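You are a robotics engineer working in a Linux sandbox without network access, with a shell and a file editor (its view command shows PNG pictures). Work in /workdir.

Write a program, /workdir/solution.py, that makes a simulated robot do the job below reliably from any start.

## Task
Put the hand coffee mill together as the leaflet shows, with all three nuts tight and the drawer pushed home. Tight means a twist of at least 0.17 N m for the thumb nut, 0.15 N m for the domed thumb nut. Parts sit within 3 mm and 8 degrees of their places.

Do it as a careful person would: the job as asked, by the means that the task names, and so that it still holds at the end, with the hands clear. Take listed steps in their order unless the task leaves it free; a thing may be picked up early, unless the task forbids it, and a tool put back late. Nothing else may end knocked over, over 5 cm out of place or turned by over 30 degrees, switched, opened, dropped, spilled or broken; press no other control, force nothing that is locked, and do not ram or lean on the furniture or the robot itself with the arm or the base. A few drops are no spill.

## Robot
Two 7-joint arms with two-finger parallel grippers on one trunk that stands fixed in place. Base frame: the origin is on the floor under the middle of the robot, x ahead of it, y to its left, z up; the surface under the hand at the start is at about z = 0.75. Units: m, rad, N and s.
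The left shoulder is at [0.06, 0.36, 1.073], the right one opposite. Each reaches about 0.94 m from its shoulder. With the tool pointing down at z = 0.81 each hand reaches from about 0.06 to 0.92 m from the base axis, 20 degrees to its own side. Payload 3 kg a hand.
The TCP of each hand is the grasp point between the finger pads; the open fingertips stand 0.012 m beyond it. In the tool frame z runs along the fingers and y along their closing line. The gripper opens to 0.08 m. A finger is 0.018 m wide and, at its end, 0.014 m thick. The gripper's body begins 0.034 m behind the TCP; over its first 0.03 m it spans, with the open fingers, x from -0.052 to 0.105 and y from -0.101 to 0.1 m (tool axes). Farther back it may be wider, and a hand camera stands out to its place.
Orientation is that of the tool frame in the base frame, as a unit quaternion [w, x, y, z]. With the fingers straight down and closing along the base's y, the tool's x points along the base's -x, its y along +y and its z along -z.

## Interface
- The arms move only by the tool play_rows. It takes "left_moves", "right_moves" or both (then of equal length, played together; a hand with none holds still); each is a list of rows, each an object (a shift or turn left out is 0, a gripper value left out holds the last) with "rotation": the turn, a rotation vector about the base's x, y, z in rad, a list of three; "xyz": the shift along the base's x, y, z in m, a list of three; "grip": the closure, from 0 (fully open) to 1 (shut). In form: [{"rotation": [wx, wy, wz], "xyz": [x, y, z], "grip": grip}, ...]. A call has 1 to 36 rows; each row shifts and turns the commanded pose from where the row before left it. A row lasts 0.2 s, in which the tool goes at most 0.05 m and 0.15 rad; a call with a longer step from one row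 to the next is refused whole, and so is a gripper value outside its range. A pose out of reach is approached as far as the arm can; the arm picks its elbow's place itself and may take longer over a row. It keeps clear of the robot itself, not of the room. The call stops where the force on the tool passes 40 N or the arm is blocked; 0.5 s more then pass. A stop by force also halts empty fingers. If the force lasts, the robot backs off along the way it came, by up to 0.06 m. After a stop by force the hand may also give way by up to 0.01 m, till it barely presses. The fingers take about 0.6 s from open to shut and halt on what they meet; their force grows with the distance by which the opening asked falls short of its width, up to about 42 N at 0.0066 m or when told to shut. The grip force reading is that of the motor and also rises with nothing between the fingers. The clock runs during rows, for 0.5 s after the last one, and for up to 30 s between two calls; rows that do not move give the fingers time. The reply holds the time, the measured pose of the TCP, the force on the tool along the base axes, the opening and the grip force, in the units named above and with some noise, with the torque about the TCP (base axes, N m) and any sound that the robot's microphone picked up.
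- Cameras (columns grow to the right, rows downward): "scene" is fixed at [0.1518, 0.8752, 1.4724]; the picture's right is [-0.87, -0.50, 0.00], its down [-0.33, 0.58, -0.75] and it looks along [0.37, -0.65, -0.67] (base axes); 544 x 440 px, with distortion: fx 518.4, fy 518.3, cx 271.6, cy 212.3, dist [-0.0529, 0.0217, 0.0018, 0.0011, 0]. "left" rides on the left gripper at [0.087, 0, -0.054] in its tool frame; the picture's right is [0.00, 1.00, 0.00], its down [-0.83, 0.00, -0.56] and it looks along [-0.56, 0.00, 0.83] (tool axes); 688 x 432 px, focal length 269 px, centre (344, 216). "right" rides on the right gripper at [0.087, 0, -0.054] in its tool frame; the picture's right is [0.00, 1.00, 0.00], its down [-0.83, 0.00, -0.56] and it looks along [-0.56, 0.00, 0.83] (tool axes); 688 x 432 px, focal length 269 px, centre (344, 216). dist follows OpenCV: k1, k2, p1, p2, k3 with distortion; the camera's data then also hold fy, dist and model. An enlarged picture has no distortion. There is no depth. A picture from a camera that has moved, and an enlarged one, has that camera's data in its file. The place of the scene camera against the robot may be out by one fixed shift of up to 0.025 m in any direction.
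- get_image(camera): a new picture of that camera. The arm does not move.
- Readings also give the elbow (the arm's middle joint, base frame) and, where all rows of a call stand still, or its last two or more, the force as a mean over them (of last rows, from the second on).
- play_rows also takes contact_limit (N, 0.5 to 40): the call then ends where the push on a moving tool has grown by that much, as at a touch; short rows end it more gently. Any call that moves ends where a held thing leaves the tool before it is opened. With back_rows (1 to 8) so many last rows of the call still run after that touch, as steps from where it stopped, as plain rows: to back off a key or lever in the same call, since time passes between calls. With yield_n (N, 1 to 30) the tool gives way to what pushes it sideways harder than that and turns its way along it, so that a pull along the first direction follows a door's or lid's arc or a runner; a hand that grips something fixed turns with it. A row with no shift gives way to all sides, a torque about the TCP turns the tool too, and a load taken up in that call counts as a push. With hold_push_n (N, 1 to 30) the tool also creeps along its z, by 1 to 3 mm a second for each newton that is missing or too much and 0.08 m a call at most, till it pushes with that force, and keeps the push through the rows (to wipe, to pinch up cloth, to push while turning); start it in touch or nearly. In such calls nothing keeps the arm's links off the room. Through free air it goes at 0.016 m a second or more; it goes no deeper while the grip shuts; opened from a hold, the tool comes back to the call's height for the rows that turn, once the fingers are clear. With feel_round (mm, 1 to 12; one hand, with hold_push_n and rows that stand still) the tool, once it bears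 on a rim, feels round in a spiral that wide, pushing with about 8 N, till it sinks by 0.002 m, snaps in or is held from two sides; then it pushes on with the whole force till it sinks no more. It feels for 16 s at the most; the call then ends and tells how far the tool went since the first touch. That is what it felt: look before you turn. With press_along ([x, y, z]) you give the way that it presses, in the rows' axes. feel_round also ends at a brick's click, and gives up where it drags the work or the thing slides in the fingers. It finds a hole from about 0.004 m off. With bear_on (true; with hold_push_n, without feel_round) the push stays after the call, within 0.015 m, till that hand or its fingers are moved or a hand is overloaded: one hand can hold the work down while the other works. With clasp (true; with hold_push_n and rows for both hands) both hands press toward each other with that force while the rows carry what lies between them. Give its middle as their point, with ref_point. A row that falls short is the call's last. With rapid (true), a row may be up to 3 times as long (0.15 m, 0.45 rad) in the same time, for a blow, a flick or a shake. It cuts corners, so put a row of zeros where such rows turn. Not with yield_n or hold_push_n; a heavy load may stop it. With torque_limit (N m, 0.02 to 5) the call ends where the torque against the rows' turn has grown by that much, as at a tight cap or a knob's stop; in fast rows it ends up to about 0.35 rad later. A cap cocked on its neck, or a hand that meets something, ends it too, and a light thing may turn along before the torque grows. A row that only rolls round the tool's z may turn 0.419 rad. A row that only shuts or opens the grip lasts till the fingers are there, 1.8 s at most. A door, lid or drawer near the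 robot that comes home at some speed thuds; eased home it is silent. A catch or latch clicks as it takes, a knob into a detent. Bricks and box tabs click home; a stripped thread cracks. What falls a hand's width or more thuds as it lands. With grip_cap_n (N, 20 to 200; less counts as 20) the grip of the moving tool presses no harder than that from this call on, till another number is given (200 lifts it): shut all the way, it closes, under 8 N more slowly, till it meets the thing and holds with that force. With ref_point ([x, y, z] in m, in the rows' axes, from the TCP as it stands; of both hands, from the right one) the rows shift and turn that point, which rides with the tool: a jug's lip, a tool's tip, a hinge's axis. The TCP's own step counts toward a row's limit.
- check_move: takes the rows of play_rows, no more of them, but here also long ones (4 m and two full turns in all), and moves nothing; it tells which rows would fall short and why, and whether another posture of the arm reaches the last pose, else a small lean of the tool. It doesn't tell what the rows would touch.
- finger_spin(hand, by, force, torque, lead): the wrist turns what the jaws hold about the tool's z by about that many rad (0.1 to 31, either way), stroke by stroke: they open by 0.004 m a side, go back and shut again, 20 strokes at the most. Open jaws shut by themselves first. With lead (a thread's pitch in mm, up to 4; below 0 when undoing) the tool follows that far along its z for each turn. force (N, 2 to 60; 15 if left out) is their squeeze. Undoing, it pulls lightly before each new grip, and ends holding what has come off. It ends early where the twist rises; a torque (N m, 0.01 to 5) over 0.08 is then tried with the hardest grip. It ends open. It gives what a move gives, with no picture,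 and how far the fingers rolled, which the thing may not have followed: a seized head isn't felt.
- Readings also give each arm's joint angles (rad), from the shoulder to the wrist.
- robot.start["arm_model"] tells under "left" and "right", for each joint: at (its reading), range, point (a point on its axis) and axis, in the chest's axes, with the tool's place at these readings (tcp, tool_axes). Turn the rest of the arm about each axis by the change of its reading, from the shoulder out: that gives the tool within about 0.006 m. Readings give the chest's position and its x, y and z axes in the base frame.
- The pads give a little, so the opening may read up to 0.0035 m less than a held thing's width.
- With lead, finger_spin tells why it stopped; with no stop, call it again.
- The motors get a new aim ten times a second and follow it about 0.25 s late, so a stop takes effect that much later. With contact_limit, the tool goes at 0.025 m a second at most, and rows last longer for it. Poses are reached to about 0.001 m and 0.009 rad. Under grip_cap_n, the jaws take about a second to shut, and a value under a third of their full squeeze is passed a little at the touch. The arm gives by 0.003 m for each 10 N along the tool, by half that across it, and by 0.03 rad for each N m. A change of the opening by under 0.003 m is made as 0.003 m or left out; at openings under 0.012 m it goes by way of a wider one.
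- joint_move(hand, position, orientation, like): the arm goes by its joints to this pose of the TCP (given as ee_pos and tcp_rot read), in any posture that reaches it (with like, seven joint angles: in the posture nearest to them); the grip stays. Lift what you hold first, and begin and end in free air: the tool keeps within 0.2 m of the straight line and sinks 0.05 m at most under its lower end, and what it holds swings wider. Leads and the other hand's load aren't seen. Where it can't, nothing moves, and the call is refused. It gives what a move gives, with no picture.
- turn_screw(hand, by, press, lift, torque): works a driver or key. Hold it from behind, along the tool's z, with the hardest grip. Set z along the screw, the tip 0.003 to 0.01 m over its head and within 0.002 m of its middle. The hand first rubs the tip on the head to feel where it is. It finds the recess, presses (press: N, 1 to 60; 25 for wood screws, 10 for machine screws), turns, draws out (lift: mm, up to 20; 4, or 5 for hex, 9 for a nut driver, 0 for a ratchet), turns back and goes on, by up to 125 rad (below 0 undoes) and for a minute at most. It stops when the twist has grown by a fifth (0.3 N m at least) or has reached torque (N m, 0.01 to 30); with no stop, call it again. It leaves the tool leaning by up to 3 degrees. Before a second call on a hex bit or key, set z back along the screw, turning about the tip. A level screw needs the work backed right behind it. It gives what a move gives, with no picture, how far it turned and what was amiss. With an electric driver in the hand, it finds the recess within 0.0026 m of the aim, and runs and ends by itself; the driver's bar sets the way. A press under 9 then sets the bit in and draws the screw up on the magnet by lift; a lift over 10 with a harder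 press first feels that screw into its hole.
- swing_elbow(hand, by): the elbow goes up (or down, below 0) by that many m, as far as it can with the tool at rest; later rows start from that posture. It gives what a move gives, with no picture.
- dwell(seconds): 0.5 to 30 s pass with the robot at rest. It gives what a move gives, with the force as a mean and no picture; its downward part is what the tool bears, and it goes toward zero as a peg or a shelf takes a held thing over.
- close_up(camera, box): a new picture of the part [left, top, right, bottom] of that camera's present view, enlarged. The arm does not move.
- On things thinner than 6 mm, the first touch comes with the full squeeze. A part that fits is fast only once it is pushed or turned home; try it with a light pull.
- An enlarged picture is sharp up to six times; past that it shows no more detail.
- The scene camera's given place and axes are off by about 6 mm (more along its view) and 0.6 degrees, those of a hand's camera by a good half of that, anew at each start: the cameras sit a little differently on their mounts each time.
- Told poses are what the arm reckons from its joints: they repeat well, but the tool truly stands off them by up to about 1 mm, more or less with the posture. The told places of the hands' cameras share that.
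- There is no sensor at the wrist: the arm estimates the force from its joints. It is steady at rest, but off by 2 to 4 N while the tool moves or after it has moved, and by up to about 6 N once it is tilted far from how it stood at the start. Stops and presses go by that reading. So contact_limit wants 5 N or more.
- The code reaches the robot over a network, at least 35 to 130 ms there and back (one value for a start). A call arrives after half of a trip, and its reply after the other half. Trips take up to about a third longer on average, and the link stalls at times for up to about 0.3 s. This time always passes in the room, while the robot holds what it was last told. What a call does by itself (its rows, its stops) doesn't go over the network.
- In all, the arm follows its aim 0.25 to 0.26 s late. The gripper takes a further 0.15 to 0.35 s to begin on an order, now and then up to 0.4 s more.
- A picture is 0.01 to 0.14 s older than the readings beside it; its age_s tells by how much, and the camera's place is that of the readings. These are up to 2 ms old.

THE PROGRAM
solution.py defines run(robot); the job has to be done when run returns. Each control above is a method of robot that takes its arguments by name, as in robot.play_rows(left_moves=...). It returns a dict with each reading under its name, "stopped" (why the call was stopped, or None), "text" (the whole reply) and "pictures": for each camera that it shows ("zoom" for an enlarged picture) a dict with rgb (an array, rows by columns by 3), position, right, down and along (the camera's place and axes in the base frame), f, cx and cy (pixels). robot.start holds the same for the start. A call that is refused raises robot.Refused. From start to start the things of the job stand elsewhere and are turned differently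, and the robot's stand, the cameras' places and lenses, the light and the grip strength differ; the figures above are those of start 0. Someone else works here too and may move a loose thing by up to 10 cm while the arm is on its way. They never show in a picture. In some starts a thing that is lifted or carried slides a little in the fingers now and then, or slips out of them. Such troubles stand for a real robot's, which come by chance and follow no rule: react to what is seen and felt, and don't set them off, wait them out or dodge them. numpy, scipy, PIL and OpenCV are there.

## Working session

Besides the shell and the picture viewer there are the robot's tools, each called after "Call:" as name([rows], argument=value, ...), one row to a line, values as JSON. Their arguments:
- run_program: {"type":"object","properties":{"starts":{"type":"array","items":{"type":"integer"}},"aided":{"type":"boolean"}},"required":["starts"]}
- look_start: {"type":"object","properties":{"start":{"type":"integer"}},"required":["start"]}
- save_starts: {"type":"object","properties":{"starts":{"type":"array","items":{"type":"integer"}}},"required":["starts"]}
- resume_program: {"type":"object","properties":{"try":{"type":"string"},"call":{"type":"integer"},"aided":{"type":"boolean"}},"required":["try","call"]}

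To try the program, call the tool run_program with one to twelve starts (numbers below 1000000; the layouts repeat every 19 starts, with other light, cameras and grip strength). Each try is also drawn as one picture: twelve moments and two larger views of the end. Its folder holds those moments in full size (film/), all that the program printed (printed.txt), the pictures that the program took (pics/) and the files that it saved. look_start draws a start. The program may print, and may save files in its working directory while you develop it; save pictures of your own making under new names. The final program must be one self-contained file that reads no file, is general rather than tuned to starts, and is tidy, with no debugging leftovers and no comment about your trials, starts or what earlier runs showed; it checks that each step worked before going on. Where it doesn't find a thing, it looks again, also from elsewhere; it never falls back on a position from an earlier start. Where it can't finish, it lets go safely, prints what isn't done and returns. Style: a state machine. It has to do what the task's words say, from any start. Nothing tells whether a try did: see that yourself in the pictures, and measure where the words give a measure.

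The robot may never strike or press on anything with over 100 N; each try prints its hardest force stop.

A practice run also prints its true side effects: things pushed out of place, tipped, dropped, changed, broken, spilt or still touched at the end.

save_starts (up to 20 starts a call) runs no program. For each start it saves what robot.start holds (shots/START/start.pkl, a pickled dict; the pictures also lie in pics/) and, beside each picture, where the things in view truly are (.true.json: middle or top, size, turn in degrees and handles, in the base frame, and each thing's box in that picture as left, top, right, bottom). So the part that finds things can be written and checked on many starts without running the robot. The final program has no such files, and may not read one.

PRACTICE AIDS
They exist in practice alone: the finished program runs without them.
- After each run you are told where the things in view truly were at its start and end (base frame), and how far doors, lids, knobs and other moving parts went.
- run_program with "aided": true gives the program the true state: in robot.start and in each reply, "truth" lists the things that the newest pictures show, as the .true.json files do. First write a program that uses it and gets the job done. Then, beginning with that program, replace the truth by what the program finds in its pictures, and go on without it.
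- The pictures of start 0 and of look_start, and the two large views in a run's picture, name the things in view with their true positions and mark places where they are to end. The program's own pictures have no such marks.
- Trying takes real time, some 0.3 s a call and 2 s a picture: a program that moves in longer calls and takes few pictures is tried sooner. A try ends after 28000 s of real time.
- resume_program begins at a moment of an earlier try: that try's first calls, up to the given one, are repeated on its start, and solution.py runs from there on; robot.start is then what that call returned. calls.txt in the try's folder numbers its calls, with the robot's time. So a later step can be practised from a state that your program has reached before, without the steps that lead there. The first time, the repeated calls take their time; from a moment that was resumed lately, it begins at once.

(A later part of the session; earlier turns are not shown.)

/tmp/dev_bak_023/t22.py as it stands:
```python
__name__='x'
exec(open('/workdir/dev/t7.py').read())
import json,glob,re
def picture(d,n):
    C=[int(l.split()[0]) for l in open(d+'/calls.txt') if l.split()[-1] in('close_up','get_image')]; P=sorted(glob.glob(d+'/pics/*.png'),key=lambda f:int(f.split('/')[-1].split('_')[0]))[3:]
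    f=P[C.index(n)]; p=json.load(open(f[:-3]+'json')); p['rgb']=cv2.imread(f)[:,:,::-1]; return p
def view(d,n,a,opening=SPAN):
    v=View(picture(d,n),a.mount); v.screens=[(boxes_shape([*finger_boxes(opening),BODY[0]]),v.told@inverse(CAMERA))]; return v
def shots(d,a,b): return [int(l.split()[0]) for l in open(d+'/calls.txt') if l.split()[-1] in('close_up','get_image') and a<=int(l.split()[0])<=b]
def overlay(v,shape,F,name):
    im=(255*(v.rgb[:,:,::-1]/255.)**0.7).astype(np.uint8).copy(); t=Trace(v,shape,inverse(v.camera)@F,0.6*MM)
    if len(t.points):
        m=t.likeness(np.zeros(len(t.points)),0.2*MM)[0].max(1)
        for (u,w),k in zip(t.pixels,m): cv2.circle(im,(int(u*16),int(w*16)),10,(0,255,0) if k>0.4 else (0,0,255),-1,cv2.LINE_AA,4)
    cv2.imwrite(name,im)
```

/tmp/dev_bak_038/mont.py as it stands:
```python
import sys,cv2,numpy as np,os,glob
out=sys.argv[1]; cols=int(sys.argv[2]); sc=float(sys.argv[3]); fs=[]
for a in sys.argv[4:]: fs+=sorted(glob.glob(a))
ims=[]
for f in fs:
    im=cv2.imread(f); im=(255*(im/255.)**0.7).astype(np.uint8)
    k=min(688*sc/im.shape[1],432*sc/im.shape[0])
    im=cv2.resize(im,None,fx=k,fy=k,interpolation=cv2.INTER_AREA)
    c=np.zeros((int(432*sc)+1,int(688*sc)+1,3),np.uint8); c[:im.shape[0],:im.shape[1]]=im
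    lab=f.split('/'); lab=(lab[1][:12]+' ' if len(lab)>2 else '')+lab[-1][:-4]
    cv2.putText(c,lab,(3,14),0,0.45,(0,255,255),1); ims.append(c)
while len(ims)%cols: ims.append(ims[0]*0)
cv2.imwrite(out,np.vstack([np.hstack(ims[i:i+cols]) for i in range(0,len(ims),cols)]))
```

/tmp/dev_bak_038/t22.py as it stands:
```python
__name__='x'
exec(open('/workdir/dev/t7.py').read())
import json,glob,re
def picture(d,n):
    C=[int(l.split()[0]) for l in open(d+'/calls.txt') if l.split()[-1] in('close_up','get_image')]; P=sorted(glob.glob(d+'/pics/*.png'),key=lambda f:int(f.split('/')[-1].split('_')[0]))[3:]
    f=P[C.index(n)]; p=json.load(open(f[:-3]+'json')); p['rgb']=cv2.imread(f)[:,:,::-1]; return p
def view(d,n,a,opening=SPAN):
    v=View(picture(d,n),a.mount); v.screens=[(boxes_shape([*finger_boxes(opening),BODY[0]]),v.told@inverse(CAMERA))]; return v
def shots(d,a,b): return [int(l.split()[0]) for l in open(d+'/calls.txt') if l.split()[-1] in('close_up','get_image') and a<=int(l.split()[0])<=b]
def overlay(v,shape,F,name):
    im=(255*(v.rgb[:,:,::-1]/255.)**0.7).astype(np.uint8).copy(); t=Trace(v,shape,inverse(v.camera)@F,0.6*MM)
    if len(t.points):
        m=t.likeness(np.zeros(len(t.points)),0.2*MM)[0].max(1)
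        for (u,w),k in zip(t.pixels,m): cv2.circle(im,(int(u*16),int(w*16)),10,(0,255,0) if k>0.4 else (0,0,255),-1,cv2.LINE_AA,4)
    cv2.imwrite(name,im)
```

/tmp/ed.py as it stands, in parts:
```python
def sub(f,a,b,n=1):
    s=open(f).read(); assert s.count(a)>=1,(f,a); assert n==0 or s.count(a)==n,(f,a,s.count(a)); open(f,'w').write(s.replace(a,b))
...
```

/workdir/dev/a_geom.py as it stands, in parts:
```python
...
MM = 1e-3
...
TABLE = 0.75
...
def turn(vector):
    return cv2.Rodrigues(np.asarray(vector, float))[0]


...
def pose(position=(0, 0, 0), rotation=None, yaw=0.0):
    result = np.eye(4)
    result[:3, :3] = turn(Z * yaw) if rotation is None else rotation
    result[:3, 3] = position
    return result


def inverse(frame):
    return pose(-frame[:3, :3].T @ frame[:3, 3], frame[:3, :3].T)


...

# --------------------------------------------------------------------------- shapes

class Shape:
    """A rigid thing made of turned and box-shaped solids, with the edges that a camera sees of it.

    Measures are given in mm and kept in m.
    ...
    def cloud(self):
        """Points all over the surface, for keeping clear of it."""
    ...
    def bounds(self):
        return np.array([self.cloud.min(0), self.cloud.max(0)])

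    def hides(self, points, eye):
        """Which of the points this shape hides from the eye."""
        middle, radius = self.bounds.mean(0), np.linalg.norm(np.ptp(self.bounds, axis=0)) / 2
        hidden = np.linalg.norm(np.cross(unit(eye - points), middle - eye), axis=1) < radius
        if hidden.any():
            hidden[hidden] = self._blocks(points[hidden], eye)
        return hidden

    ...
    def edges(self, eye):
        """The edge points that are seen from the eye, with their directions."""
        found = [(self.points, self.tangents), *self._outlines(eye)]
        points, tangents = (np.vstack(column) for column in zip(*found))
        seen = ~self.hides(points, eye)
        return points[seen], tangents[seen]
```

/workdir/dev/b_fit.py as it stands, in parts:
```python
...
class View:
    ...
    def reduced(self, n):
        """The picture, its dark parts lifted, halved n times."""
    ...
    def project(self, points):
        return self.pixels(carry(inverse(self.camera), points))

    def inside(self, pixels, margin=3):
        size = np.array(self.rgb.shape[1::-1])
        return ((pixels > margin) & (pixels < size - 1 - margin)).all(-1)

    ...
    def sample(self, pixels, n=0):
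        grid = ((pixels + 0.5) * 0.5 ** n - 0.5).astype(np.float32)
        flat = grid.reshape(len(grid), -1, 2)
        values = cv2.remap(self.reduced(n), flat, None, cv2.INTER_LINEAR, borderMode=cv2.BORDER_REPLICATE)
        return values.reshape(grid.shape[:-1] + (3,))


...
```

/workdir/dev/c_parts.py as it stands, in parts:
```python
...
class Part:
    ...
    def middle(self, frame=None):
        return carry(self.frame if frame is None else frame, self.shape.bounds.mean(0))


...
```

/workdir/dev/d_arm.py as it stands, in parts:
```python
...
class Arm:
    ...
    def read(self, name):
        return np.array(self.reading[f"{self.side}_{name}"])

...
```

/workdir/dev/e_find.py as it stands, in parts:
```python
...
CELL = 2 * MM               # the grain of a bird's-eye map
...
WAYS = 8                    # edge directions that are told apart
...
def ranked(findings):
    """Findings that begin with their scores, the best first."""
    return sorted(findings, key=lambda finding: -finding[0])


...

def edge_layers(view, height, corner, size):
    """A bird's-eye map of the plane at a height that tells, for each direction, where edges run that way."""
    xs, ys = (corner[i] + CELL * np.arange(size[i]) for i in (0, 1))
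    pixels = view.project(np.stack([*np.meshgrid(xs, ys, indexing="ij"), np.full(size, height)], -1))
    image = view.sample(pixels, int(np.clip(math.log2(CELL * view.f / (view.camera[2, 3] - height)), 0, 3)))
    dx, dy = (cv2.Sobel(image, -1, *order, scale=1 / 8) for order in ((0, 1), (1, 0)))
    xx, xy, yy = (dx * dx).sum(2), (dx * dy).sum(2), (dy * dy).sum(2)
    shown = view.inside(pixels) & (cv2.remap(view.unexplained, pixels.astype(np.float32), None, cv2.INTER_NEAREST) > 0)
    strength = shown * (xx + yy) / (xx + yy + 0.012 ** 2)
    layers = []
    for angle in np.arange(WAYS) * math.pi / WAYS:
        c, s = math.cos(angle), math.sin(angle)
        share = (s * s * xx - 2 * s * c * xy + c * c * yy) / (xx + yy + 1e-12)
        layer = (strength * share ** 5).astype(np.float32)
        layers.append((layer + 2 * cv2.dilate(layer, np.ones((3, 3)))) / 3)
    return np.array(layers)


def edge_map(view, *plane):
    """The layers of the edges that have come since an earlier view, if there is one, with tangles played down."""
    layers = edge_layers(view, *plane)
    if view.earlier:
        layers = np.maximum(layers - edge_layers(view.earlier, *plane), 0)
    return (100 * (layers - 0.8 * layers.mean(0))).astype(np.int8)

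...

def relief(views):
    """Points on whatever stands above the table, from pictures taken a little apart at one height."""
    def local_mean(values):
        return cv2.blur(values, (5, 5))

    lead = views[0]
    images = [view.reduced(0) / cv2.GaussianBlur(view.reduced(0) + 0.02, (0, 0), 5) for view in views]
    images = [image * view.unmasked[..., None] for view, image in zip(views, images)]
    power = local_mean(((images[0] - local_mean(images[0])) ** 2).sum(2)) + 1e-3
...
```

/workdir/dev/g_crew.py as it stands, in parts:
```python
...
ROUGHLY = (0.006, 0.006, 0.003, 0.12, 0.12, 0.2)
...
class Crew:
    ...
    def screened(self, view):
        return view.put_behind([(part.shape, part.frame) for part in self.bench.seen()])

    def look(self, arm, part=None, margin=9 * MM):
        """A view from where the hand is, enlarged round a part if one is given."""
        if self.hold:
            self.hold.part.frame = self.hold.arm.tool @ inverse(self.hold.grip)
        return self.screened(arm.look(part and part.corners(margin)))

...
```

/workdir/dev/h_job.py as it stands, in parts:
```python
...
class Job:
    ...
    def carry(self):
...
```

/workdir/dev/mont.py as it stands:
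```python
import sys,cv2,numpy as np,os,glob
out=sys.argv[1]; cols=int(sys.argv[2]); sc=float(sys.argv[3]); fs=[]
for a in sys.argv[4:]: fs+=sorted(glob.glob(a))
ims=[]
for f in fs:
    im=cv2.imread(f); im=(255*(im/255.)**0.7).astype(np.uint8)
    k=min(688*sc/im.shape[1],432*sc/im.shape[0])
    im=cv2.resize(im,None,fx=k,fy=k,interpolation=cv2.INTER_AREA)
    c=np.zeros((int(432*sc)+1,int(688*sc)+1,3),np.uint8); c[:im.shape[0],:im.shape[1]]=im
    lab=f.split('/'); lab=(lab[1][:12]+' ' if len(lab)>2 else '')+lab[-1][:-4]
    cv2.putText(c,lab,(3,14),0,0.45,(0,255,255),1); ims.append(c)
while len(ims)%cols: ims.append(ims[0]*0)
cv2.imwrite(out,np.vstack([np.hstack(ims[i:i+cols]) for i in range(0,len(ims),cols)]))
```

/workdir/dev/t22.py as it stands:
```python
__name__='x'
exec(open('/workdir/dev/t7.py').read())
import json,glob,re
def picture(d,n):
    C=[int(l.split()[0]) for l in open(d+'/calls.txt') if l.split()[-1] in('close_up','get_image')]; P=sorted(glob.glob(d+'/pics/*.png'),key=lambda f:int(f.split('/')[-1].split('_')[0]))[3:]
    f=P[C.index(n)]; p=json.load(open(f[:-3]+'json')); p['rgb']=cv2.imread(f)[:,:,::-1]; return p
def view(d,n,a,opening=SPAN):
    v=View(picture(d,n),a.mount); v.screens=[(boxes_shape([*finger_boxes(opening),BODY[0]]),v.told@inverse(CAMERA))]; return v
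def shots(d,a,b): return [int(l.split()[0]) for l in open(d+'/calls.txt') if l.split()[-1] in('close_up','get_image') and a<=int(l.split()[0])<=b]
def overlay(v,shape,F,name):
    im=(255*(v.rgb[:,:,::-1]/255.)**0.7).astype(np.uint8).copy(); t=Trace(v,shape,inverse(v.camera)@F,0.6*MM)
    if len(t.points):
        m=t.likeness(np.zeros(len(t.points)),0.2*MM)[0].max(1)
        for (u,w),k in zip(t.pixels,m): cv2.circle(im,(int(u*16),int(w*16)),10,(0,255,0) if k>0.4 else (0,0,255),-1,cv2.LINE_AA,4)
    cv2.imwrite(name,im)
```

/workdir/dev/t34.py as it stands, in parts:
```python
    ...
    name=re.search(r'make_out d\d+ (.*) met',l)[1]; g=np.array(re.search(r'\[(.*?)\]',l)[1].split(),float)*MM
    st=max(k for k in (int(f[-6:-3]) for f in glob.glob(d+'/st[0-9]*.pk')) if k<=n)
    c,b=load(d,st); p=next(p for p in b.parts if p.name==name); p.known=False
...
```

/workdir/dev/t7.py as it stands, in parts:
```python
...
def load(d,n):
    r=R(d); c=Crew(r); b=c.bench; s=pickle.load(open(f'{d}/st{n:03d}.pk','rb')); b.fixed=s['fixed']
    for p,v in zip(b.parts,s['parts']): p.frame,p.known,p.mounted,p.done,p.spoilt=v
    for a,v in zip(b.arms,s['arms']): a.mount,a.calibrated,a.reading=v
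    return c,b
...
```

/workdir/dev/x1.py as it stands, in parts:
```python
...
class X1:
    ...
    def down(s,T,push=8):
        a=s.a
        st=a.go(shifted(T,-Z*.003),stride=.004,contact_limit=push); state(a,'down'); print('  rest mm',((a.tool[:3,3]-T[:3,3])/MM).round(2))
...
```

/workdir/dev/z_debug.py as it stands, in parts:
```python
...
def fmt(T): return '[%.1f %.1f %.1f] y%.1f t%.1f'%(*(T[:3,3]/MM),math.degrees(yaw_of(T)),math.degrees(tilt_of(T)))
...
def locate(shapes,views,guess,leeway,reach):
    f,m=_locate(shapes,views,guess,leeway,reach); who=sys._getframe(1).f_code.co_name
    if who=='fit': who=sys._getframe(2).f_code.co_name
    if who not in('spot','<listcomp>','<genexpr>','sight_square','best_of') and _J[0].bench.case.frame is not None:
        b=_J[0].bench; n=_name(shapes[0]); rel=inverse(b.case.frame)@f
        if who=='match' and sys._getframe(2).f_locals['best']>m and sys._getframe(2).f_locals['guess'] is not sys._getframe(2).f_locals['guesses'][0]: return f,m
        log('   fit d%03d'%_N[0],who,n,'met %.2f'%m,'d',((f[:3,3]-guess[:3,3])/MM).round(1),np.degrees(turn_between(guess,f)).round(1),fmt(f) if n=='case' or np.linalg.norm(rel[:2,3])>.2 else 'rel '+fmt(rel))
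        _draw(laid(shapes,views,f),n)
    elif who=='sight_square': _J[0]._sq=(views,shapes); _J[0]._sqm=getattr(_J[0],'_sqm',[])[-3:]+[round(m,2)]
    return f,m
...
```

```bash
cd /workdir && cat > /tmp/pp.py <<'E'
exec(open('/workdir/dev/t22.py').read())
fs=[]
for d,a,b in (('runs/040_start202',152,169),('runs/040_start204',421,437)):
    S=shots(d,a,b); print(S)
    for n in S[2:8]:
        cv2.imwrite('/tmp/p%d.png'%n,picture(d,n)['rgb'][:,:,::-1]); fs.append('/tmp/p%d.png'%n)
import os; os.system('python3 dev/mont.py /tmp/m.png 3 0.62 '+' '.join(fs))
E
OMP_NUM_THREADS=1 python3 /tmp/pp.py; cat dev/b_fit.py
```

```text
[154, 156, 158, 160, 162, 164, 167, 169]
[423, 425, 427, 429, 431, 433, 435, 437]


# --------------------------------------------------------------------------- pictures and fitting

class View:
    """A picture, the place of its camera, and the things known to stand in front of it."""

    def __init__(self, picture, mount=None):
        self.rgb = picture["rgb"]
        self.f = picture["f"]
        self.centre = np.array([picture["cx"], picture["cy"]]) - 0.5
        axes = np.array([picture["right"], picture["down"], picture["along"]]).T
        self.told = pose(picture["position"], Rotation.from_matrix(axes).as_matrix())
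        self.camera = self.told if mount is None else self.told @ mount
        self.screens = []
        self.earlier = None         # a view from the same place, taken before the thing that is sought came there
        self._reduced, self._unexplained = {}, None

    def reduced(self, n):
        """The picture, its dark parts lifted, halved n times."""
        if n not in self._reduced:
            image = np.sqrt(self.rgb.astype(np.float32) / 255)
            if n:
                image = cv2.resize(image, None, fx=0.5 ** n, fy=0.5 ** n, interpolation=cv2.INTER_AREA)
            self._reduced[n] = cv2.GaussianBlur(image, (0, 0), 0.7)
        return self._reduced[n]

    def pixels(self, seen):
        """Where points that are given in the camera's axes lie in the picture."""
        return self.centre + self.f * seen[..., :2] / np.maximum(seen[..., 2:], 1e-3)

    def project(self, points):
        return self.pixels(carry(inverse(self.camera), points))

    def inside(self, pixels, margin=3):
        size = np.array(self.rgb.shape[1::-1])
        return ((pixels > margin) & (pixels < size - 1 - margin)).all(-1)

    def shows(self, points, own=None):
        """Which of these points lie in the picture and behind none of its screens but their own."""
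        shown = self.inside(self.project(points))
        for shape, frame in self.screens:
            if shape is not own:
                back = inverse(frame)
                shown[shown] = ~shape.hides(carry(back, points[shown]), carry(back, self.camera[:3, 3]))
        return shown

    @cached_property
    def unmasked(self):
        """Where the picture is not covered by the hand, which is its first screen."""
        mask = np.ones(self.rgb.shape[:2], np.uint8)
        shape, frame = self.screens[0]
        for box in shape.boxes:
            corners = carry(inverse(self.camera) @ frame, list(product(*box.T)))
            cv2.fillConvexPoly(mask, cv2.convexHull(self.pixels(corners).clip(-9999, 9999).astype(np.int32)), 0)
        return cv2.erode(mask, np.ones((15, 15)))

    def put_behind(self, screens):
        """Takes note of the things, as (shape, frame), that stand in front of the camera besides the hand."""
        self.screens[1:], self._unexplained = screens, None
        return self

    @property
    def unexplained(self):
        """Where the picture shows neither the hand nor an edge of its other screens."""
        if self._unexplained is None:
            self._unexplained = self.unmasked.copy()
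            for shape, frame in self.screens[1:]:
                eye = carry(inverse(frame), self.camera[:3, 3])
                points = np.vstack([shape.edges(eye)[0], shape.creases[~shape.hides(shape.creases, eye)]])
                pixels, radius = self.project(carry(frame, points)), int(1.5 + 1.5 * MM * self.f / np.linalg.norm(eye))
                for pixel in pixels[self.inside(pixels)].round().astype(int):
                    cv2.circle(self._unexplained, pixel.tolist(), radius, 0, -1)
        return self._unexplained

    @property
    def white(self):
        """The colour of the brighter part of the picture, to measure tints against."""
        colours = self.rgb[self.unmasked > 0][::7].astype(float)
        return np.median(colours[colours.sum(1) > np.percentile(colours.sum(1), 60)], 0)

    def tint(self, shape, frame, white):
        """The logarithms of red and of blue over green on a shape; None if too little of it shows."""
        points = shape.cloud[::len(shape.cloud) // 200 + 1]
        points = carry(frame, points[~shape.hides(points, carry(inverse(frame), self.camera[:3, 3]))])
        points = points[self.shows(points, shape)]
        if len(points) < 10:
            return None
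        red, green, blue = np.log((255 * np.median(self.sample(self.project(points)), 0) ** 2 + 3) / white)
        return np.array([red - green, blue - green])

    def sample(self, pixels, n=0):
        grid = ((pixels + 0.5) * 0.5 ** n - 0.5).astype(np.float32)
        flat = grid.reshape(len(grid), -1, 2)
        values = cv2.remap(self.reduced(n), flat, None, cv2.INTER_LINEAR, borderMode=cv2.BORDER_REPLICATE)
        return values.reshape(grid.shape[:-1] + (3,))


class Trace:
    """A shape's edge points in one view, and the picture's edges that run near each of them."""

    FAINT = 0.005

    def __init__(self, view, shape, relative, reach):
        self.view = view
        points, tangents = shape.edges(inverse(relative)[:3, 3])
        ways = view.pixels(carry(relative, points + tangents * 0.1 * MM)) - view.pixels(carry(relative, points))
        size = view.f * MM / np.maximum(carry(relative, points)[:, 2], 1e-3)
        keep = view.shows(carry(view.camera @ relative, points), shape)
        keep &= np.linalg.norm(ways, axis=1) > 0.03 * size
        self.points, self.size, ways = points[keep], size[keep] / MM, unit(ways[keep])
        self.normals = ways[:, ::-1] * [1, -1]
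        self.pixels = view.pixels(carry(relative, self.points))
        self.offsets, self.weights, self.grain = np.zeros((0, 1)), np.zeros((0, 1)), 1
        if len(self.points):
            self._search(ways, reach * np.median(self.size))

    def _search(self, ways, reach):
        n = int(np.clip(math.ceil(math.log2(max(reach, 1) / 12)), 0, 3))
        self.grain = 2 ** n
        span = int(reach / self.grain) + 4
        across = np.arange(-span, span + 1)[None, :, None, None] * self.normals[:, None, None]
        along = np.arange(-2, 3)[None, None, :, None] * ways[:, None, None]
        strip = self.view.sample(self.pixels[:, None, None] + (across + along) * self.grain, n).mean(2)
        slope = np.linalg.norm(strip[:, 2:] - strip[:, :-2], axis=2) / 2
        left, mid, right = slope[:, :-2], slope[:, 1:-1], slope[:, 2:]
        peaks = np.where((mid > left) & (mid >= right), mid, 0)
        fine = 0.5 * (left - right) / np.minimum(left - 2 * mid + right, -1e-9)
        best = np.argsort(-peaks, axis=1)[:, :4]
        peaks = np.take_along_axis(peaks, best, 1)
        self.offsets = (best - span + 2 + np.take_along_axis(np.clip(fine, -1, 1), best, 1)) * self.grain
        self.weights = peaks ** 2 / (peaks ** 2 + (2 * self.FAINT) ** 2) * np.sqrt(peaks / (peaks[:, :1] + 1e-9))

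    def moved(self, relative):
        return ((self.view.pixels(carry(relative, self.points)) - self.pixels) * self.normals).sum(1)

    def likeness(self, moved, width):
        """For each point and each edge near it, how well they agree; and the width used, in pixels."""
        width = np.hypot(width * self.size, 0.6 * self.grain)[:, None]
        return self.weights * np.exp(-0.5 * ((self.offsets - moved[:, None]) / width) ** 2), width[:, 0]


def adjust(place, start, leeway, reach):
    """Finds the numbers that lay shapes best onto the edges in their views.

    place(numbers) lists (view, shape, the shape's pose in the camera's axes); leeway tells how far each
    number is expected to stray from its start. Returns the numbers and the share of edges that were met.
    """
    start, leeway = np.array(start, float), np.array(leeway, float)
    free = np.flatnonzero(leeway)
    numbers, fine = start.copy(), 0.12 * MM
    stages = [reach * 0.4 ** k for k in range(8) if reach * 0.4 ** k > 1.1 * MM] + [0.8 * MM, 0.5 * MM]
    for stage in stages:
        traces = [Trace(view, shape, relative, stage) for view, shape, relative in place(numbers)]
        slopes = []
        for i in free:
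            tried = place(numbers + 1e-5 * (np.arange(len(numbers)) == i))
            slopes.append(np.concatenate([t.moved(r) for t, (_, _, r) in zip(traces, tried)]) / 1e-5)
        slopes = np.array(slopes).reshape(len(free), -1).T
        ends = np.cumsum([len(t.points) for t in traces])[:-1]
        step, pull = np.zeros(len(free)), 20 / leeway[free] ** 2
        for width in np.geomspace(0.5 * stage, max(0.2 * stage, fine), 6):
            aims, trust = [], []
            for trace, moved in zip(traces, np.split(slopes @ step, ends)):
                likeness, pixels = trace.likeness(moved, width)
                total = likeness.sum(1)
                aims.append((likeness * trace.offsets).sum(1) / np.maximum(total, 1e-9))
                trust.append(total / (total + 0.15) / pixels ** 2)
            aims, trust = np.concatenate(aims), np.concatenate(trust)
            step = np.linalg.solve(slopes.T @ (slopes * trust[:, None]) + np.diag(pull),
                                   slopes.T @ (trust * aims) - pull * (numbers - start)[free])
        numbers[free] += step
    return numbers, support(place(numbers))


def matches(placed, width=0.2 * MM):
    """For each edge point that should be in sight, how well its picture bears it out, from 0 to 1."""
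    traces = [Trace(view, shape, relative, 3 * width) for view, shape, relative in placed]
    return np.concatenate([t.likeness(np.zeros(len(t.points)), width)[0].max(1) for t in traces])


def support(placed):
    met = matches(placed)
    return met.sum() / max(len(met), 20)


def laid(shapes, views, frame):
    return [(view, shape, inverse(view.camera) @ frame) for view in views for shape in shapes]


def locate(shapes, views, guess, leeway, reach):
    """The pose near a guess that some shapes share, and the share of their edges that the views show there.

    The leeway lists how far the guess may be out along and about the base's axes.
    """
    step, met = adjust(lambda step: laid(shapes, views, nudged(guess, step)), np.zeros(6), leeway, reach)
    return nudged(guess, step), met
```

View /tmp/m.png

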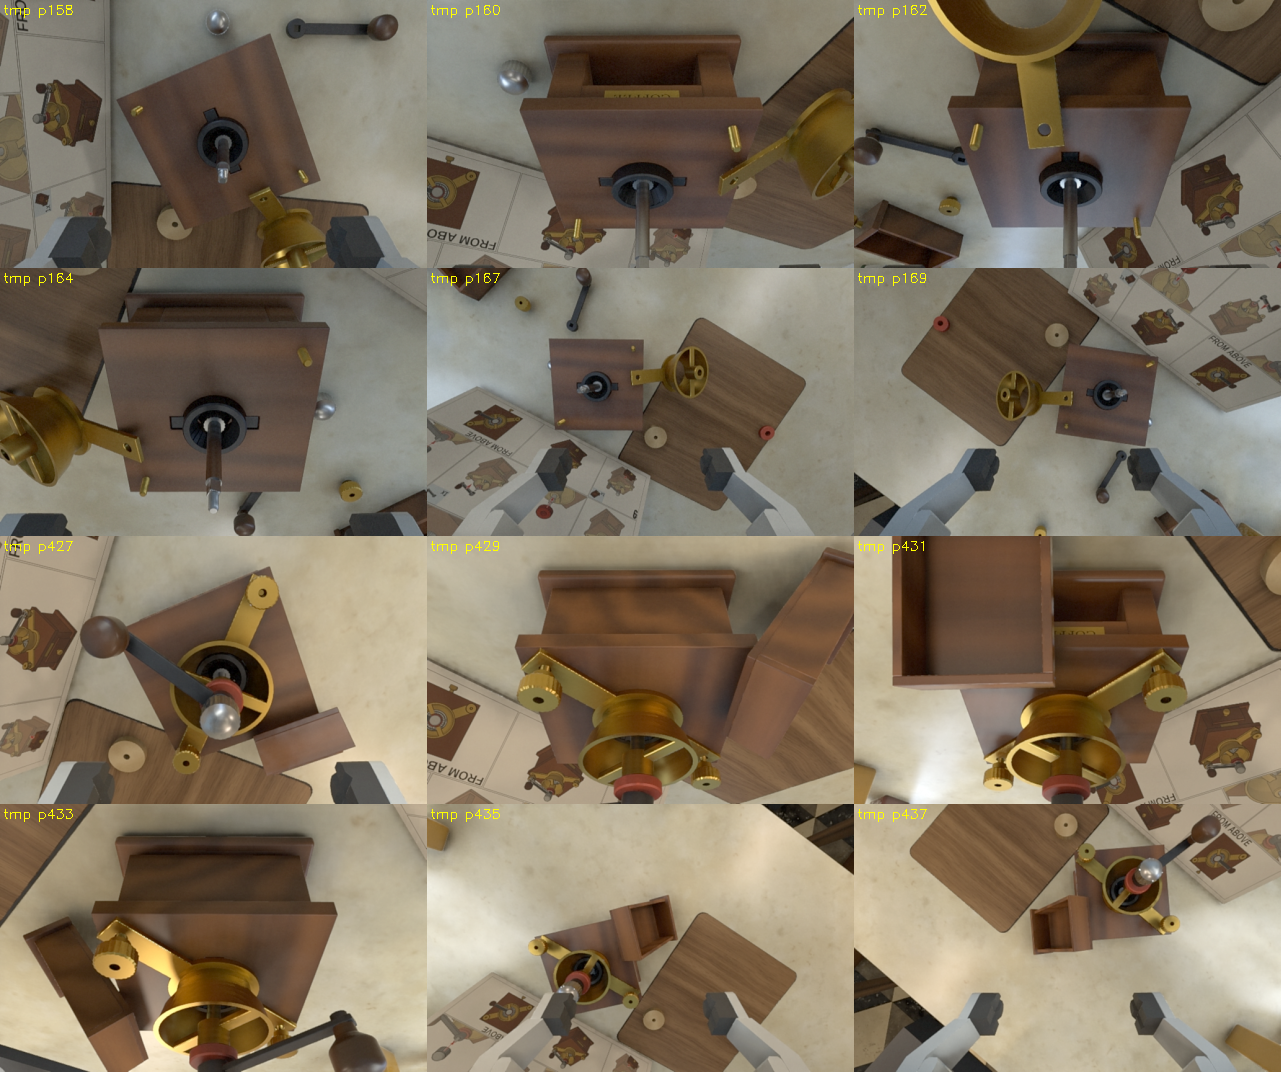

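```bash
cd /workdir && for d in runs/0[23]*_start*; do s=${d##*start}; [ $s -ge 200 ] && continue; [ -f $d/log.txt ] || continue; r=$(awk '/^ *[0-9.]+ c[0-9]+ [A-Z_]+ /{ if($3!="SETBACK") {st=$3; nm=$4} } /SETBACK.*(slipped out|slide in|turned in|not sit in the fingers)/{printf "%s/%s/%s ", nm, st, ($0~/slipped/?"drop":"slide")}' $d/log.txt); [ -n "$r" ] && echo "${d#runs/} $r"; done; ls -d runs/0[23]*_start* | wc -l
```

```text
020_start40 ring/CARRY/drop 
020_start42 case/CARRY/drop ring/GRASP/slide ring/CARRY/drop 
020_start44 hopper/CARRY/drop 
022_start47 case/CARRY/drop 
022_start48 collar/GRASP/slide collar/CARRY/drop crank/CARRY/drop drawer/SEAT/slide 
023_start49 drawer/SEAT/slide drawer/SEAT/slide 
023_start50 case/CARRY/drop crank/CARRY/drop crank/SEAT/slide drawer/SEAT/slide drawer/CARRY/drop 
023_start51 crank/SEAT/slide 
023_start52 crank/CARRY/drop 
023_start54 case/CARRY/drop 
023_start56 case/CARRY/drop case/CARRY/drop domed/CARRY/drop 
023_start64 drawer/SEAT/slide drawer/SEAT/slide 
023_start66 collar/CARRY/drop drawer/SEAT/slide drawer/SEAT/slide drawer/SEAT/slide drawer/SEAT/slide drawer/SEAT/slide drawer/SEAT/slide 
028_start55 hopper/GRASP/drop hopper/FIND/drop 
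028_start58 hopper/CARRY/drop second/GRASP/drop second/CARRY/drop 
028_start59 hopper/CARRY/drop domed/CARRY/drop drawer/CARRY/drop 
028_start63 domed/CARRY/drop 
031_start88 ring/CARRY/drop 
031_start89 crank/SEAT/slide 
034_start63 domed/GRASP/drop 
038_start101 spindle/GRASP/slide ring/GRASP/drop ring/CARRY/drop ring/CARRY/drop 
038_start94 spindle/GRASP/slide spindle/CARRY/drop 
038_start95 first/CARRY/drop 
038_start99 first/CARRY/drop 
039_start101 crank/CARRY/drop crank/GRASP/drop 
039_start99 spindle/CARRY/drop spindle/CARRY/drop 
78
```

```bash
cd /workdir && cat dev/t7.py; cat > dev/t36.py <<'E'
exec(open('/workdir/dev/t22.py').read())
def layers_of(image, shown):
    dx, dy = (cv2.Sobel(image, -1, *order, scale=1 / 8) for order in ((0, 1), (1, 0)))
    xx, xy, yy = (dx * dx).sum(2), (dx * dy).sum(2), (dy * dy).sum(2)
    strength = shown * (xx + yy) / (xx + yy + TAU ** 2)
    layers = []
    for angle in np.arange(WAYS) * math.pi / WAYS:
        c, s = math.cos(angle), math.sin(angle)
        share = (s * s * xx - 2 * s * c * xy + c * c * yy) / (xx + yy + 1e-12)
        layers.append((strength * share ** 5).astype(np.float32))
    return np.array(layers)
TAU=0.012; TANGLE=0.6
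class Sieve:
    def __init__(self, shape, views, place):
        self.shape, self.views = shape, views
        self.middle = shape.bounds.mean(0)
        self.sides = np.array([turn(Z * 2.4 * k) @ turn(Y * math.acos(1 - (k + .5) / 100)) @ Z for k in range(200)])
        looks = [shape.edges(self.middle + 0.35 * side) for side in self.sides]
        self.looks = np.array([np.array(look)[:, np.linspace(0, len(look[0]) - 1, 64).astype(int)] for look in looks], np.float32)
        self.looks[:, 0] -= self.middle
        self.hull = (shape.cloud[ConvexHull(shape.cloud).vertices] - self.middle).astype(np.float32)
        self.scales = [np.linalg.norm(v.camera[:3, 3] - place) / (v.f * 1.5 * MM) for v in views]
        self.layers = []
        for v, s in zip(views, self.scales):
            im = cv2.resize(v.reduced(0), None, fx=s, fy=s, interpolation=cv2.INTER_AREA)
            self.layers.append(layers_of(im, cv2.resize(v.unexplained, im.shape[1::-1], interpolation=cv2.INTER_NEAREST)))
    def spread(self, n):
        self.maps = []
        for L in self.layers:
            out = np.mean([[cv2.dilate(l, np.ones((2 * k + 1,) * 2)) for l in L] for k in range((n+1)//3, n + 1)], 0)
            self.maps.append(np.pad(out - TANGLE * out.mean(0), ((0, 0), (1, 1), (1, 1))))
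    def rate(self, R, P):
        total = 0
        for v, s, M in zip(self.views, self.scales, self.maps):
            Rc = (v.camera[:3, :3].T @ R).astype(np.float32); Pc = carry(inverse(v.camera), P).astype(np.float32)
            side = (-(Pc[:, None] @ Rc)[:, 0] @ self.sides.T).argmax(1)
            pts, tan = np.moveaxis(self.looks[side] @ Rc.transpose(0, 2, 1)[:, None], 1, 0)
            pts = pts + Pc[:, None]
            uv = pts[..., :2] / pts[..., 2:]
            run = tan[..., :2] - uv * tan[..., 2:]
            way = np.rint(np.arctan2(run[..., 0], run[..., 1]) * (WAYS / math.pi)).astype(int) % WAYS
            px = np.clip((uv * v.f + v.centre + .5) * s + 1, 0, np.array(M.shape[:0:-1]) - 1).astype(int)
            total = total + M[way, px[..., 1], px[..., 0]].mean(1).clip(0) ** POW
        return total
    def search(self, area, n0=60000, seed=0):
        rng = np.random.default_rng(seed)
        R = Rotation.random(n0, rng).as_matrix(); P = np.column_stack([rng.uniform(*area, (n0, 2)), np.zeros(n0)])
        P[:, 2] = TABLE - (R[:, 2] @ self.hull.T).min(1)
        radius = np.linalg.norm(self.hull, axis=1).max()
        for n, keep, its in PLAN:
            self.spread(n)
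            sc = np.concatenate([self.rate(R[i:i + 3000], P[i:i + 3000]) for i in range(0, len(R), 3000)])
            o = np.argsort(-sc)[:keep]; R, P, sc = R[o], P[o], sc[o]
            for _ in range(its):
                st = rng.normal(size=(len(R), 6)) * n * 1.5 * MM * rng.uniform(0.1, 1, (len(R), 1))
                R2 = Rotation.from_rotvec(st[:, 3:] * 1.6 / radius).as_matrix() @ R; P2 = P + st[:, :3]
                floor = TABLE - (R2[:, 2] @ self.hull.T).min(1)
                P2[:, 2] = np.clip(P2[:, 2], floor, floor + 6 * MM)
                s2 = self.rate(R2, P2); b = s2 > sc
                R[b], P[b], sc[b] = R2[b], P2[b], s2[b]
        return ranked((s, pose(p - r @ self.middle, r)) for s, r, p in zip(sc, R, P))
POW=2
PLAN=((6,2500,8),(4,700,16),(2,200,30),(1,60,40))
def case_of(d,a,b,name):
    d='runs/'+d
    st=max(k for k in (int(f[-6:-3]) for f in glob.glob(d+'/st[0-9]*.pk')) if k<=a)
    c,bb=load(d,st); p=next(p for p in bb.parts if p.name.startswith(name)); p.known=False
    return c,bb,p,[c.screened(view(d,k,bb.left)) for k in shots(d,a,b)]
if len(sys.argv)>1:
  for d,a,b,name,xy in (('040_start202',157,169,'hopper',(.584,.376)),('040_start204',426,437,'drawer',(.53,.36)),('040_start202',153,156,'hopper',(.6,.34)),('040_start204',422,425,'drawer',(.53,.36))):
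    c,bb,p,V=case_of(d,a,b,name); t0=time.time()
    S=Sieve(p.shape,V,np.array([*xy,TABLE+.04])); t1=time.time()
    for seed in range(2):
        r=S.search(np.array(xy)+[[-.06],[.06]],seed=seed); f,m=locate([p.shape],V,r[0][1],ROUGHLY,6*MM)
        print(d,name,len(V),'%.1f %.1fs'%(t1-t0,time.time()-t1),['%.3f %s'%(s,fmt(g)) for s,g in r[:60:20]],'met %.2f'%m,fmt(f),(p.middle(f)/MM).round())
E
OMP_NUM_THREADS=1 python3 dev/t36.py go
```

```text
exec(open('/workdir/dev/off.py').read())
class R:
    def __init__(s,d): s.start=pickle.load(open(d+'/start.pk','rb'))
def load(d,n):
    r=R(d); c=Crew(r); b=c.bench; s=pickle.load(open(f'{d}/st{n:03d}.pk','rb')); b.fixed=s['fixed']
    for p,v in zip(b.parts,s['parts']): p.frame,p.known,p.mounted,p.done,p.spoilt=v
    for a,v in zip(b.arms,s['arms']): a.mount,a.calibrated,a.reading=v
    return c,b
if __name__=='__main__':
    c,b=load('runs/018_start39',18); a=b.left
    print(a.limits.round(2), a.joints, fmt(a.tool), fmt(b.right.tool))
    for place,h,l in STATIONS:
        for st in (0*X,.07*X,.07*Y):
            t=stance((0,0,0),h,l); t=shifted(t,place-(t@CAMERA)[:3,3]+st)
            w=carry(t,-.207*Z); j=a.solve(t)
            print(place,st,'%.3f'%np.linalg.norm(w-a.pivots[0]),None if j is None else j.round(2))
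040_start202 hopper 6 0.6 2.9s ['1.123 [588.0 368.6 799.9] yaw 126.5 tilt 32.21', '0.642 [589.9 369.4 802.1] yaw 145.6 tilt 31.29', '0.443 [596.8 352.1 787.9] yaw 5.1 tilt 82.64'] met 0.58 [589.1 368.7 800.8] yaw 125.5 tilt 32.22 [582. 381. 824.]
040_start202 hopper 6 0.6 5.7s ['1.143 [588.1 369.4 799.4] yaw 125.4 tilt 31.68', '0.682 [586.5 365.5 803.1] yaw 129.3 tilt 34.56', '0.548 [500.0 435.8 841.9] yaw 168.4 tilt 114.98'] met 0.58 [589.1 368.7 800.8] yaw 125.5 tilt 32.22 [582. 381. 824.]
040_start204 drawer 6 0.5 2.7s ['1.428 [515.4 406.3 788.1] yaw 46.6 tilt 127.63', '1.065 [563.9 367.2 869.3] yaw -131.2 tilt 126.81', '0.949 [563.6 368.4 867.7] yaw -130.0 tilt 128.27'] met 0.43 [514.0 407.7 786.2] yaw 46.7 tilt 127.55 [546. 378. 809.]
040_start204 drawer 6 0.5 5.5s ['1.472 [512.9 407.3 788.4] yaw 46.8 tilt 128.41', '1.044 [510.2 403.1 791.6] yaw 46.5 tilt 127.83', '0.722 [581.6 341.4 849.2] yaw 45.7 tilt 53.35'] met 0.40 [512.3 409.5 788.3] yaw 46.6 tilt 129.26 [545. 379. 810.]
040_start202 hopper 2 0.4 1.0s ['0.553 [589.1 368.7 799.5] yaw -54.0 tilt 31.78', '0.355 [590.5 368.1 799.1] yaw 72.2 tilt 34.58', '0.306 [592.1 372.3 798.3] yaw 122.6 tilt 29.14'] met 0.68 [589.4 368.8 800.1] yaw -54.5 tilt 32.40 [582. 381. 823.]
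040_start202 hopper 2 0.4 2.0s ['0.562 [588.9 368.6 800.7] yaw -56.5 tilt 32.79', '0.365 [580.8 339.9 785.0] yaw -173.7 tilt 62.84', '0.330 [536.2 314.2 833.5] yaw 128.6 tilt 62.02'] met 0.68 [589.4 368.8 800.1] yaw -54.5 tilt 32.40 [582. 381. 823.]
040_start204 drawer 2 0.3 0.9s ['0.428 [528.8 330.9 782.9] yaw -47.9 tilt 82.52', '0.295 [542.8 374.9 772.2] yaw 125.4 tilt 75.99', '0.260 [513.3 407.6 789.4] yaw 45.8 tilt 141.05'] met 0.40 [529.4 330.7 783.6] yaw -47.8 tilt 82.85 [502. 339. 824.]
040_start204 drawer 2 0.3 1.8s ['0.421 [544.3 310.8 788.2] yaw -43.5 tilt 82.04', '0.290 [476.0 401.3 801.1] yaw 89.6 tilt 96.67', '0.265 [512.6 415.6 799.0] yaw 43.4 tilt 157.39'] met 0.28 [545.2 311.1 788.5] yaw -44.6 tilt 84.03 [511. 325. 821.]
```

```bash
cd /workdir && cp -r dev /tmp/dev_bak_040 && cat /tmp/ed.py && cat dev/off.py | head -30 && cat > /tmp/e1.py <<'E'
exec(open('/tmp/ed.py').read())
sub(E,'''def edge_layers(view, height, corner, size):
    """A bird's-eye map of the plane at a height that tells, for each direction, where edges run that way."""
    xs, ys = (corner[i] + CELL * np.arange(size[i]) for i in (0, 1))
    pixels = view.project(np.stack([*np.meshgrid(xs, ys, indexing="ij"), np.full(size, height)], -1))
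    image = view.sample(pixels, int(np.clip(math.log2(CELL * view.f / (view.camera[2, 3] - height)), 0, 3)))
    dx, dy = (cv2.Sobel(image, -1, *order, scale=1 / 8) for order in ((0, 1), (1, 0)))
    xx, xy, yy = (dx * dx).sum(2), (dx * dy).sum(2), (dy * dy).sum(2)
    shown = view.inside(pixels) & (cv2.remap(view.unexplained, pixels.astype(np.float32), None, cv2.INTER_NEAREST) > 0)
    strength = shown * (xx + yy) / (xx + yy + 0.012 ** 2)
    layers = []
    for angle in np.arange(WAYS) * math.pi / WAYS:
        c, s = math.cos(angle), math.sin(angle)
        share = (s * s * xx - 2 * s * c * xy + c * c * yy) / (xx + yy + 1e-12)
        layer = (strength * share ** 5).astype(np.float32)
        layers.append((layer + 2 * cv2.dilate(layer, np.ones((3, 3)))) / 3)
    return np.array(layers)


def edge_map(view, *plane):
    """The layers of the edges that have come since an earlier view, if there is one, with tangles played down."""
    layers = edge_layers(view, *plane)
    if view.earlier:
        layers = np.maximum(layers - edge_layers(view.earlier, *plane), 0)
''','''def edge_layers(image, shown):
    """For each direction, a map that tells where the edges in the shown part of an image run that way."""
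    dx, dy = (cv2.Sobel(image, -1, *order, scale=1 / 8) for order in ((0, 1), (1, 0)))
    xx, xy, yy = (dx * dx).sum(2), (dx * dy).sum(2), (dy * dy).sum(2)
    strength = shown * (xx + yy) / (xx + yy + 0.012 ** 2)
    ways = map(level, np.arange(WAYS) * math.pi / WAYS)
    shares = ((s * s * xx - 2 * s * c * xy + c * c * yy) / (xx + yy + 1e-12) for c, s, _ in ways)
    return np.array([strength * share ** 5 for share in shares], np.float32)


def widened(layers, radii):
    return np.mean([[cv2.dilate(layer, np.ones((2 * radius + 1,) * 2)) for layer in layers] for radius in radii], 0)


def plan_layers(view, height, corner, size):
    """The edge layers of a bird's-eye map of the plane at a height."""
    xs, ys = (corner[i] + CELL * np.arange(size[i]) for i in (0, 1))
    pixels = view.project(np.stack([*np.meshgrid(xs, ys, indexing="ij"), np.full(size, height)], -1))
    image = view.sample(pixels, int(np.clip(math.log2(CELL * view.f / (view.camera[2, 3] - height)), 0, 3)))
    shown = view.inside(pixels) & (cv2.remap(view.unexplained, pixels.astype(np.float32), None, cv2.INTER_NEAREST) > 0)
    return widened(edge_layers(image, shown), (0, 1, 1))


def edge_map(view, *plane):
    """The layers of the edges that have come since an earlier view, if there is one, with tangles played down."""
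    layers = plan_layers(view, *plane)
    if view.earlier:
        layers = np.maximum(layers - plan_layers(view.earlier, *plane), 0)
''')
sub(E,'''def relief(views):''','''class Sieve:
    """A search for a shape in any pose at all: of many random poses, the better ones are kept and bettered."""

    GRAIN = 1.5 * MM
    ROUNDS = ((1, 2500, 8), (0.6, 700, 16), (0.35, 200, 30), (0.15, 60, 40))     # slack, poses kept, tries for each

    def __init__(self, shape, views, area):
        self.shape, self.views, self.area = shape, views, area
        self.random = np.random.default_rng(0)
        self.middle = shape.bounds.mean(0)
        self.hull = shape.cloud[ConvexHull(shape.cloud).vertices] - self.middle
        self.radius = np.linalg.norm(self.hull, axis=1).max()
        place = np.array([*area.mean(0), TABLE + 0.04])
        self.scales = [np.linalg.norm(view.camera[:3, 3] - place) / (view.f * self.GRAIN) for view in views]
        self.layers = [edge_layers(*(cv2.resize(image, None, fx=scale, fy=scale, interpolation=cv2.INTER_AREA)
                                     for image in (view.reduced(0), view.unexplained)))
                       for view, scale in zip(views, self.scales)]

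    def floor(self, rotations):
        return TABLE - (rotations[:, 2] @ self.hull.T).min(1)

    def rate(self, maps, rotations, places):
        """How well the views bear out each of many poses."""
        total = 0
        for view, scale, edges in zip(self.views, self.scales, maps):
            axes = (rotations.transpose(0, 2, 1) @ view.camera[:3, :3]).astype(np.float32)
            middles = carry(inverse(view.camera), places)[:, None].astype(np.float32)
            sides = ((axes * middles).sum(2) @ SIDES.T).argmin(1)
            points, tangents = np.moveaxis(self.shape.looks[sides] @ axes[:, None], 1, 0)
            spots = (points + middles)[..., :2] / (points + middles)[..., 2:]
            run = tangents[..., :2] - spots * tangents[..., 2:]
            way = np.round(np.arctan2(run[..., 0], run[..., 1]) * WAYS / math.pi).astype(int) % WAYS
            cells = np.clip((spots * view.f + view.centre + 0.5) * scale + 1, 0, np.array(edges.shape[:0:-1]) - 1).astype(int)
            total += edges[way, cells[..., 1], cells[..., 0]].mean(1).clip(0) ** 2
        return total

    def sift(self, rises, count):
        """The likeliest poses, with their scores, out of so many; rises(places) tells how high over the table the
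        shape may lie at each place."""
        rotations = Rotation.random(count, self.random).as_matrix()
        places = self.random.uniform(*self.area, (count, 2))
        places = np.column_stack([places, self.floor(rotations) + rises(places)])
        for share, keep, tries in self.ROUNDS:
            slack = math.ceil(share * min(2 + self.radius / (20 * MM), 6))
            maps = (widened(layers, range((slack + 1) // 3, slack + 1)) for layers in self.layers)
            maps = [np.pad(edges - 0.6 * edges.mean(0), ((0, 0), (1, 1), (1, 1))) for edges in maps]
            scores = np.hstack([self.rate(maps, rotations[i:i + 3000], places[i:i + 3000]) for i in range(0, len(places), 3000)])
            rotations, places, scores = (column[np.argsort(-scores)[:keep]] for column in (rotations, places, scores))
            for _ in range(tries):
                steps = self.random.normal(size=(keep, 6)) * self.random.uniform(0.1, 1, (keep, 1)) * slack * self.GRAIN
                turned = Rotation.from_rotvec(steps[:, 3:] * 1.6 / self.radius).as_matrix() @ rotations
                floors = self.floor(turned)
                moved = places + steps[:, :3] * (1, 1, 0.5)
                moved[:, 2] = np.maximum(moved[:, 2] + floors - self.floor(rotations), floors)
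                rated = self.rate(maps, turned, moved)
                better = rated > scores
                rotations[better], places[better], scores[better] = turned[better], moved[better], rated[better]
        return ranked((math.sqrt(score), pose(place - rotation @ self.middle, rotation))
                      for score, rotation, place in zip(scores, rotations, places))


def relief(views):''')
sub(A,'''# --------------------------------------------------------------------------- shapes
''','''# --------------------------------------------------------------------------- shapes

SIDES = np.array([turn(Z * 2.4 * k) @ turn(Y * math.acos(1 - (k + 0.5) / 100)) @ Z for k in range(200)])   # all round

''')
sub(A,'''    def hides(self, points, eye):''','''    @cached_property
    def looks(self):
        """For each of the sides, some of the edge points seen from there, about its middle, and their directions."""
        middle = self.bounds.mean(0)
        looks = (np.array(self.edges(middle + 0.35 * side)) - [[middle], [0 * X]] for side in SIDES)
        return np.array([look[:, np.linspace(0, look.shape[1] - 1, 64).astype(int)] for look in looks], np.float32)

    def hides(self, points, eye):''')
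E
python3 /tmp/e1.py; grep -h "make_out" runs/0{28,31,34,38,39,40}_start*/log.txt | wc -l
```

```text
def sub(f,a,b,n=1):
    s=open(f).read(); assert s.count(a)>=1,(f,a); assert n==0 or s.count(a)==n,(f,a,s.count(a)); open(f,'w').write(s.replace(a,b))
A,B,C,D,E,P,G,H=['/workdir/dev/'+x+'.py' for x in 'a_geom b_fit c_parts d_arm e_find f_plan g_crew h_job'.split()]
import sys,time,pickle; sys.path.insert(0,'/workdir/dev'); import sv,lay
for f in 'a_geom b_fit e_find c_parts d_arm f_plan g_crew h_job'.split(): exec(compile(open(f'/workdir/dev/{f}.py').read(),f,'exec'))
NM={'mill case':'case','burr spindle':'spindle','ring burr':'ring','hopper':'hopper','thumb nut':'nut','thrust collar':'collar','crank':'crank','domed thumb nut':'dome','grounds drawer':'drawer'}
def tp(t): n=NM[t['name']]; return pose(t['centre'][:2]+[TABLE],yaw=math.radians(t['yaw']))@pose({'crank':(-.0438,0,0),'drawer':(0,-.0447,0)}.get(n,(0,0,0)))
def fmt(T): return '[%.1f %.1f %.1f] yaw %.1f tilt %.2f'%(*(T[:3,3]/MM),math.degrees(yaw_of(T)),math.degrees(tilt_of(T)))
class R0:
    def __init__(s,k): s.start=pickle.load(open(f'/workdir/shots/{k}/start.pkl','rb'))
def bench(k):
    r=R0(k); b=Bench(Arm(r,'left'),Arm(r,'right')); T=lay.truth(k); nuts=list(b.nuts); fx=[]
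    for t in T:
        n=NM.get(t['name'])
        if n:
            p=(nuts.pop(0) if nuts else b.case) if n=="nut" else getattr(b,n)
            if not p.known: p.frame=tp(t); p.known=True
        elif 'syrup' in t['name']:
            fx.append(carry(pose(t['centre'][:2]+[TABLE],yaw=math.radians(t['yaw'])),Shape(2).box((-25,25),(-25,25),(0,105)).box((-10,10),(-10,10),(105,132)).cloud))
            if 'vanilla' in t['name']: sh=np.array(t['centre'])-(.628,-.165,.816)
    L=([np.array(t['centre']) for t in T if 'leaflet' in t['name']]+[np.array((.91,.33,0))])[0]-sh
    for y0,y1,x0 in((L[1]-.21,L[1]+.21,L[0]-.0965),(-.6,-.185,.82)):
        fx.append(np.array([(x0+s*.12,y,TABLE+s*.265) for s in np.arange(0,1,.02) for y in np.arange(y0,y1,.006)])+sh)
    fx.append(carry(pose(np.array((.72,.41,.75))+sh),Shape(2).lathe([(0,0),(22,0),(22,15),(0,15)]).cloud))
    b.fixed=np.vstack(fx); return b
def desc(m,fr):
    if m is None: return None
    t=fr@m.hold.grip; g=m.goal@m.hold.grip
    return '%s %s h%.1f>%.1f lean %.2f %s'%(m.hold.arm.side[0],m.hold.part.name[:6],heading_of(t),heading_of(g),math.atan2(t[2,0],-t[2,2]),'fit' if m.fitting else 'to '+fmt(m.goal))
220
```

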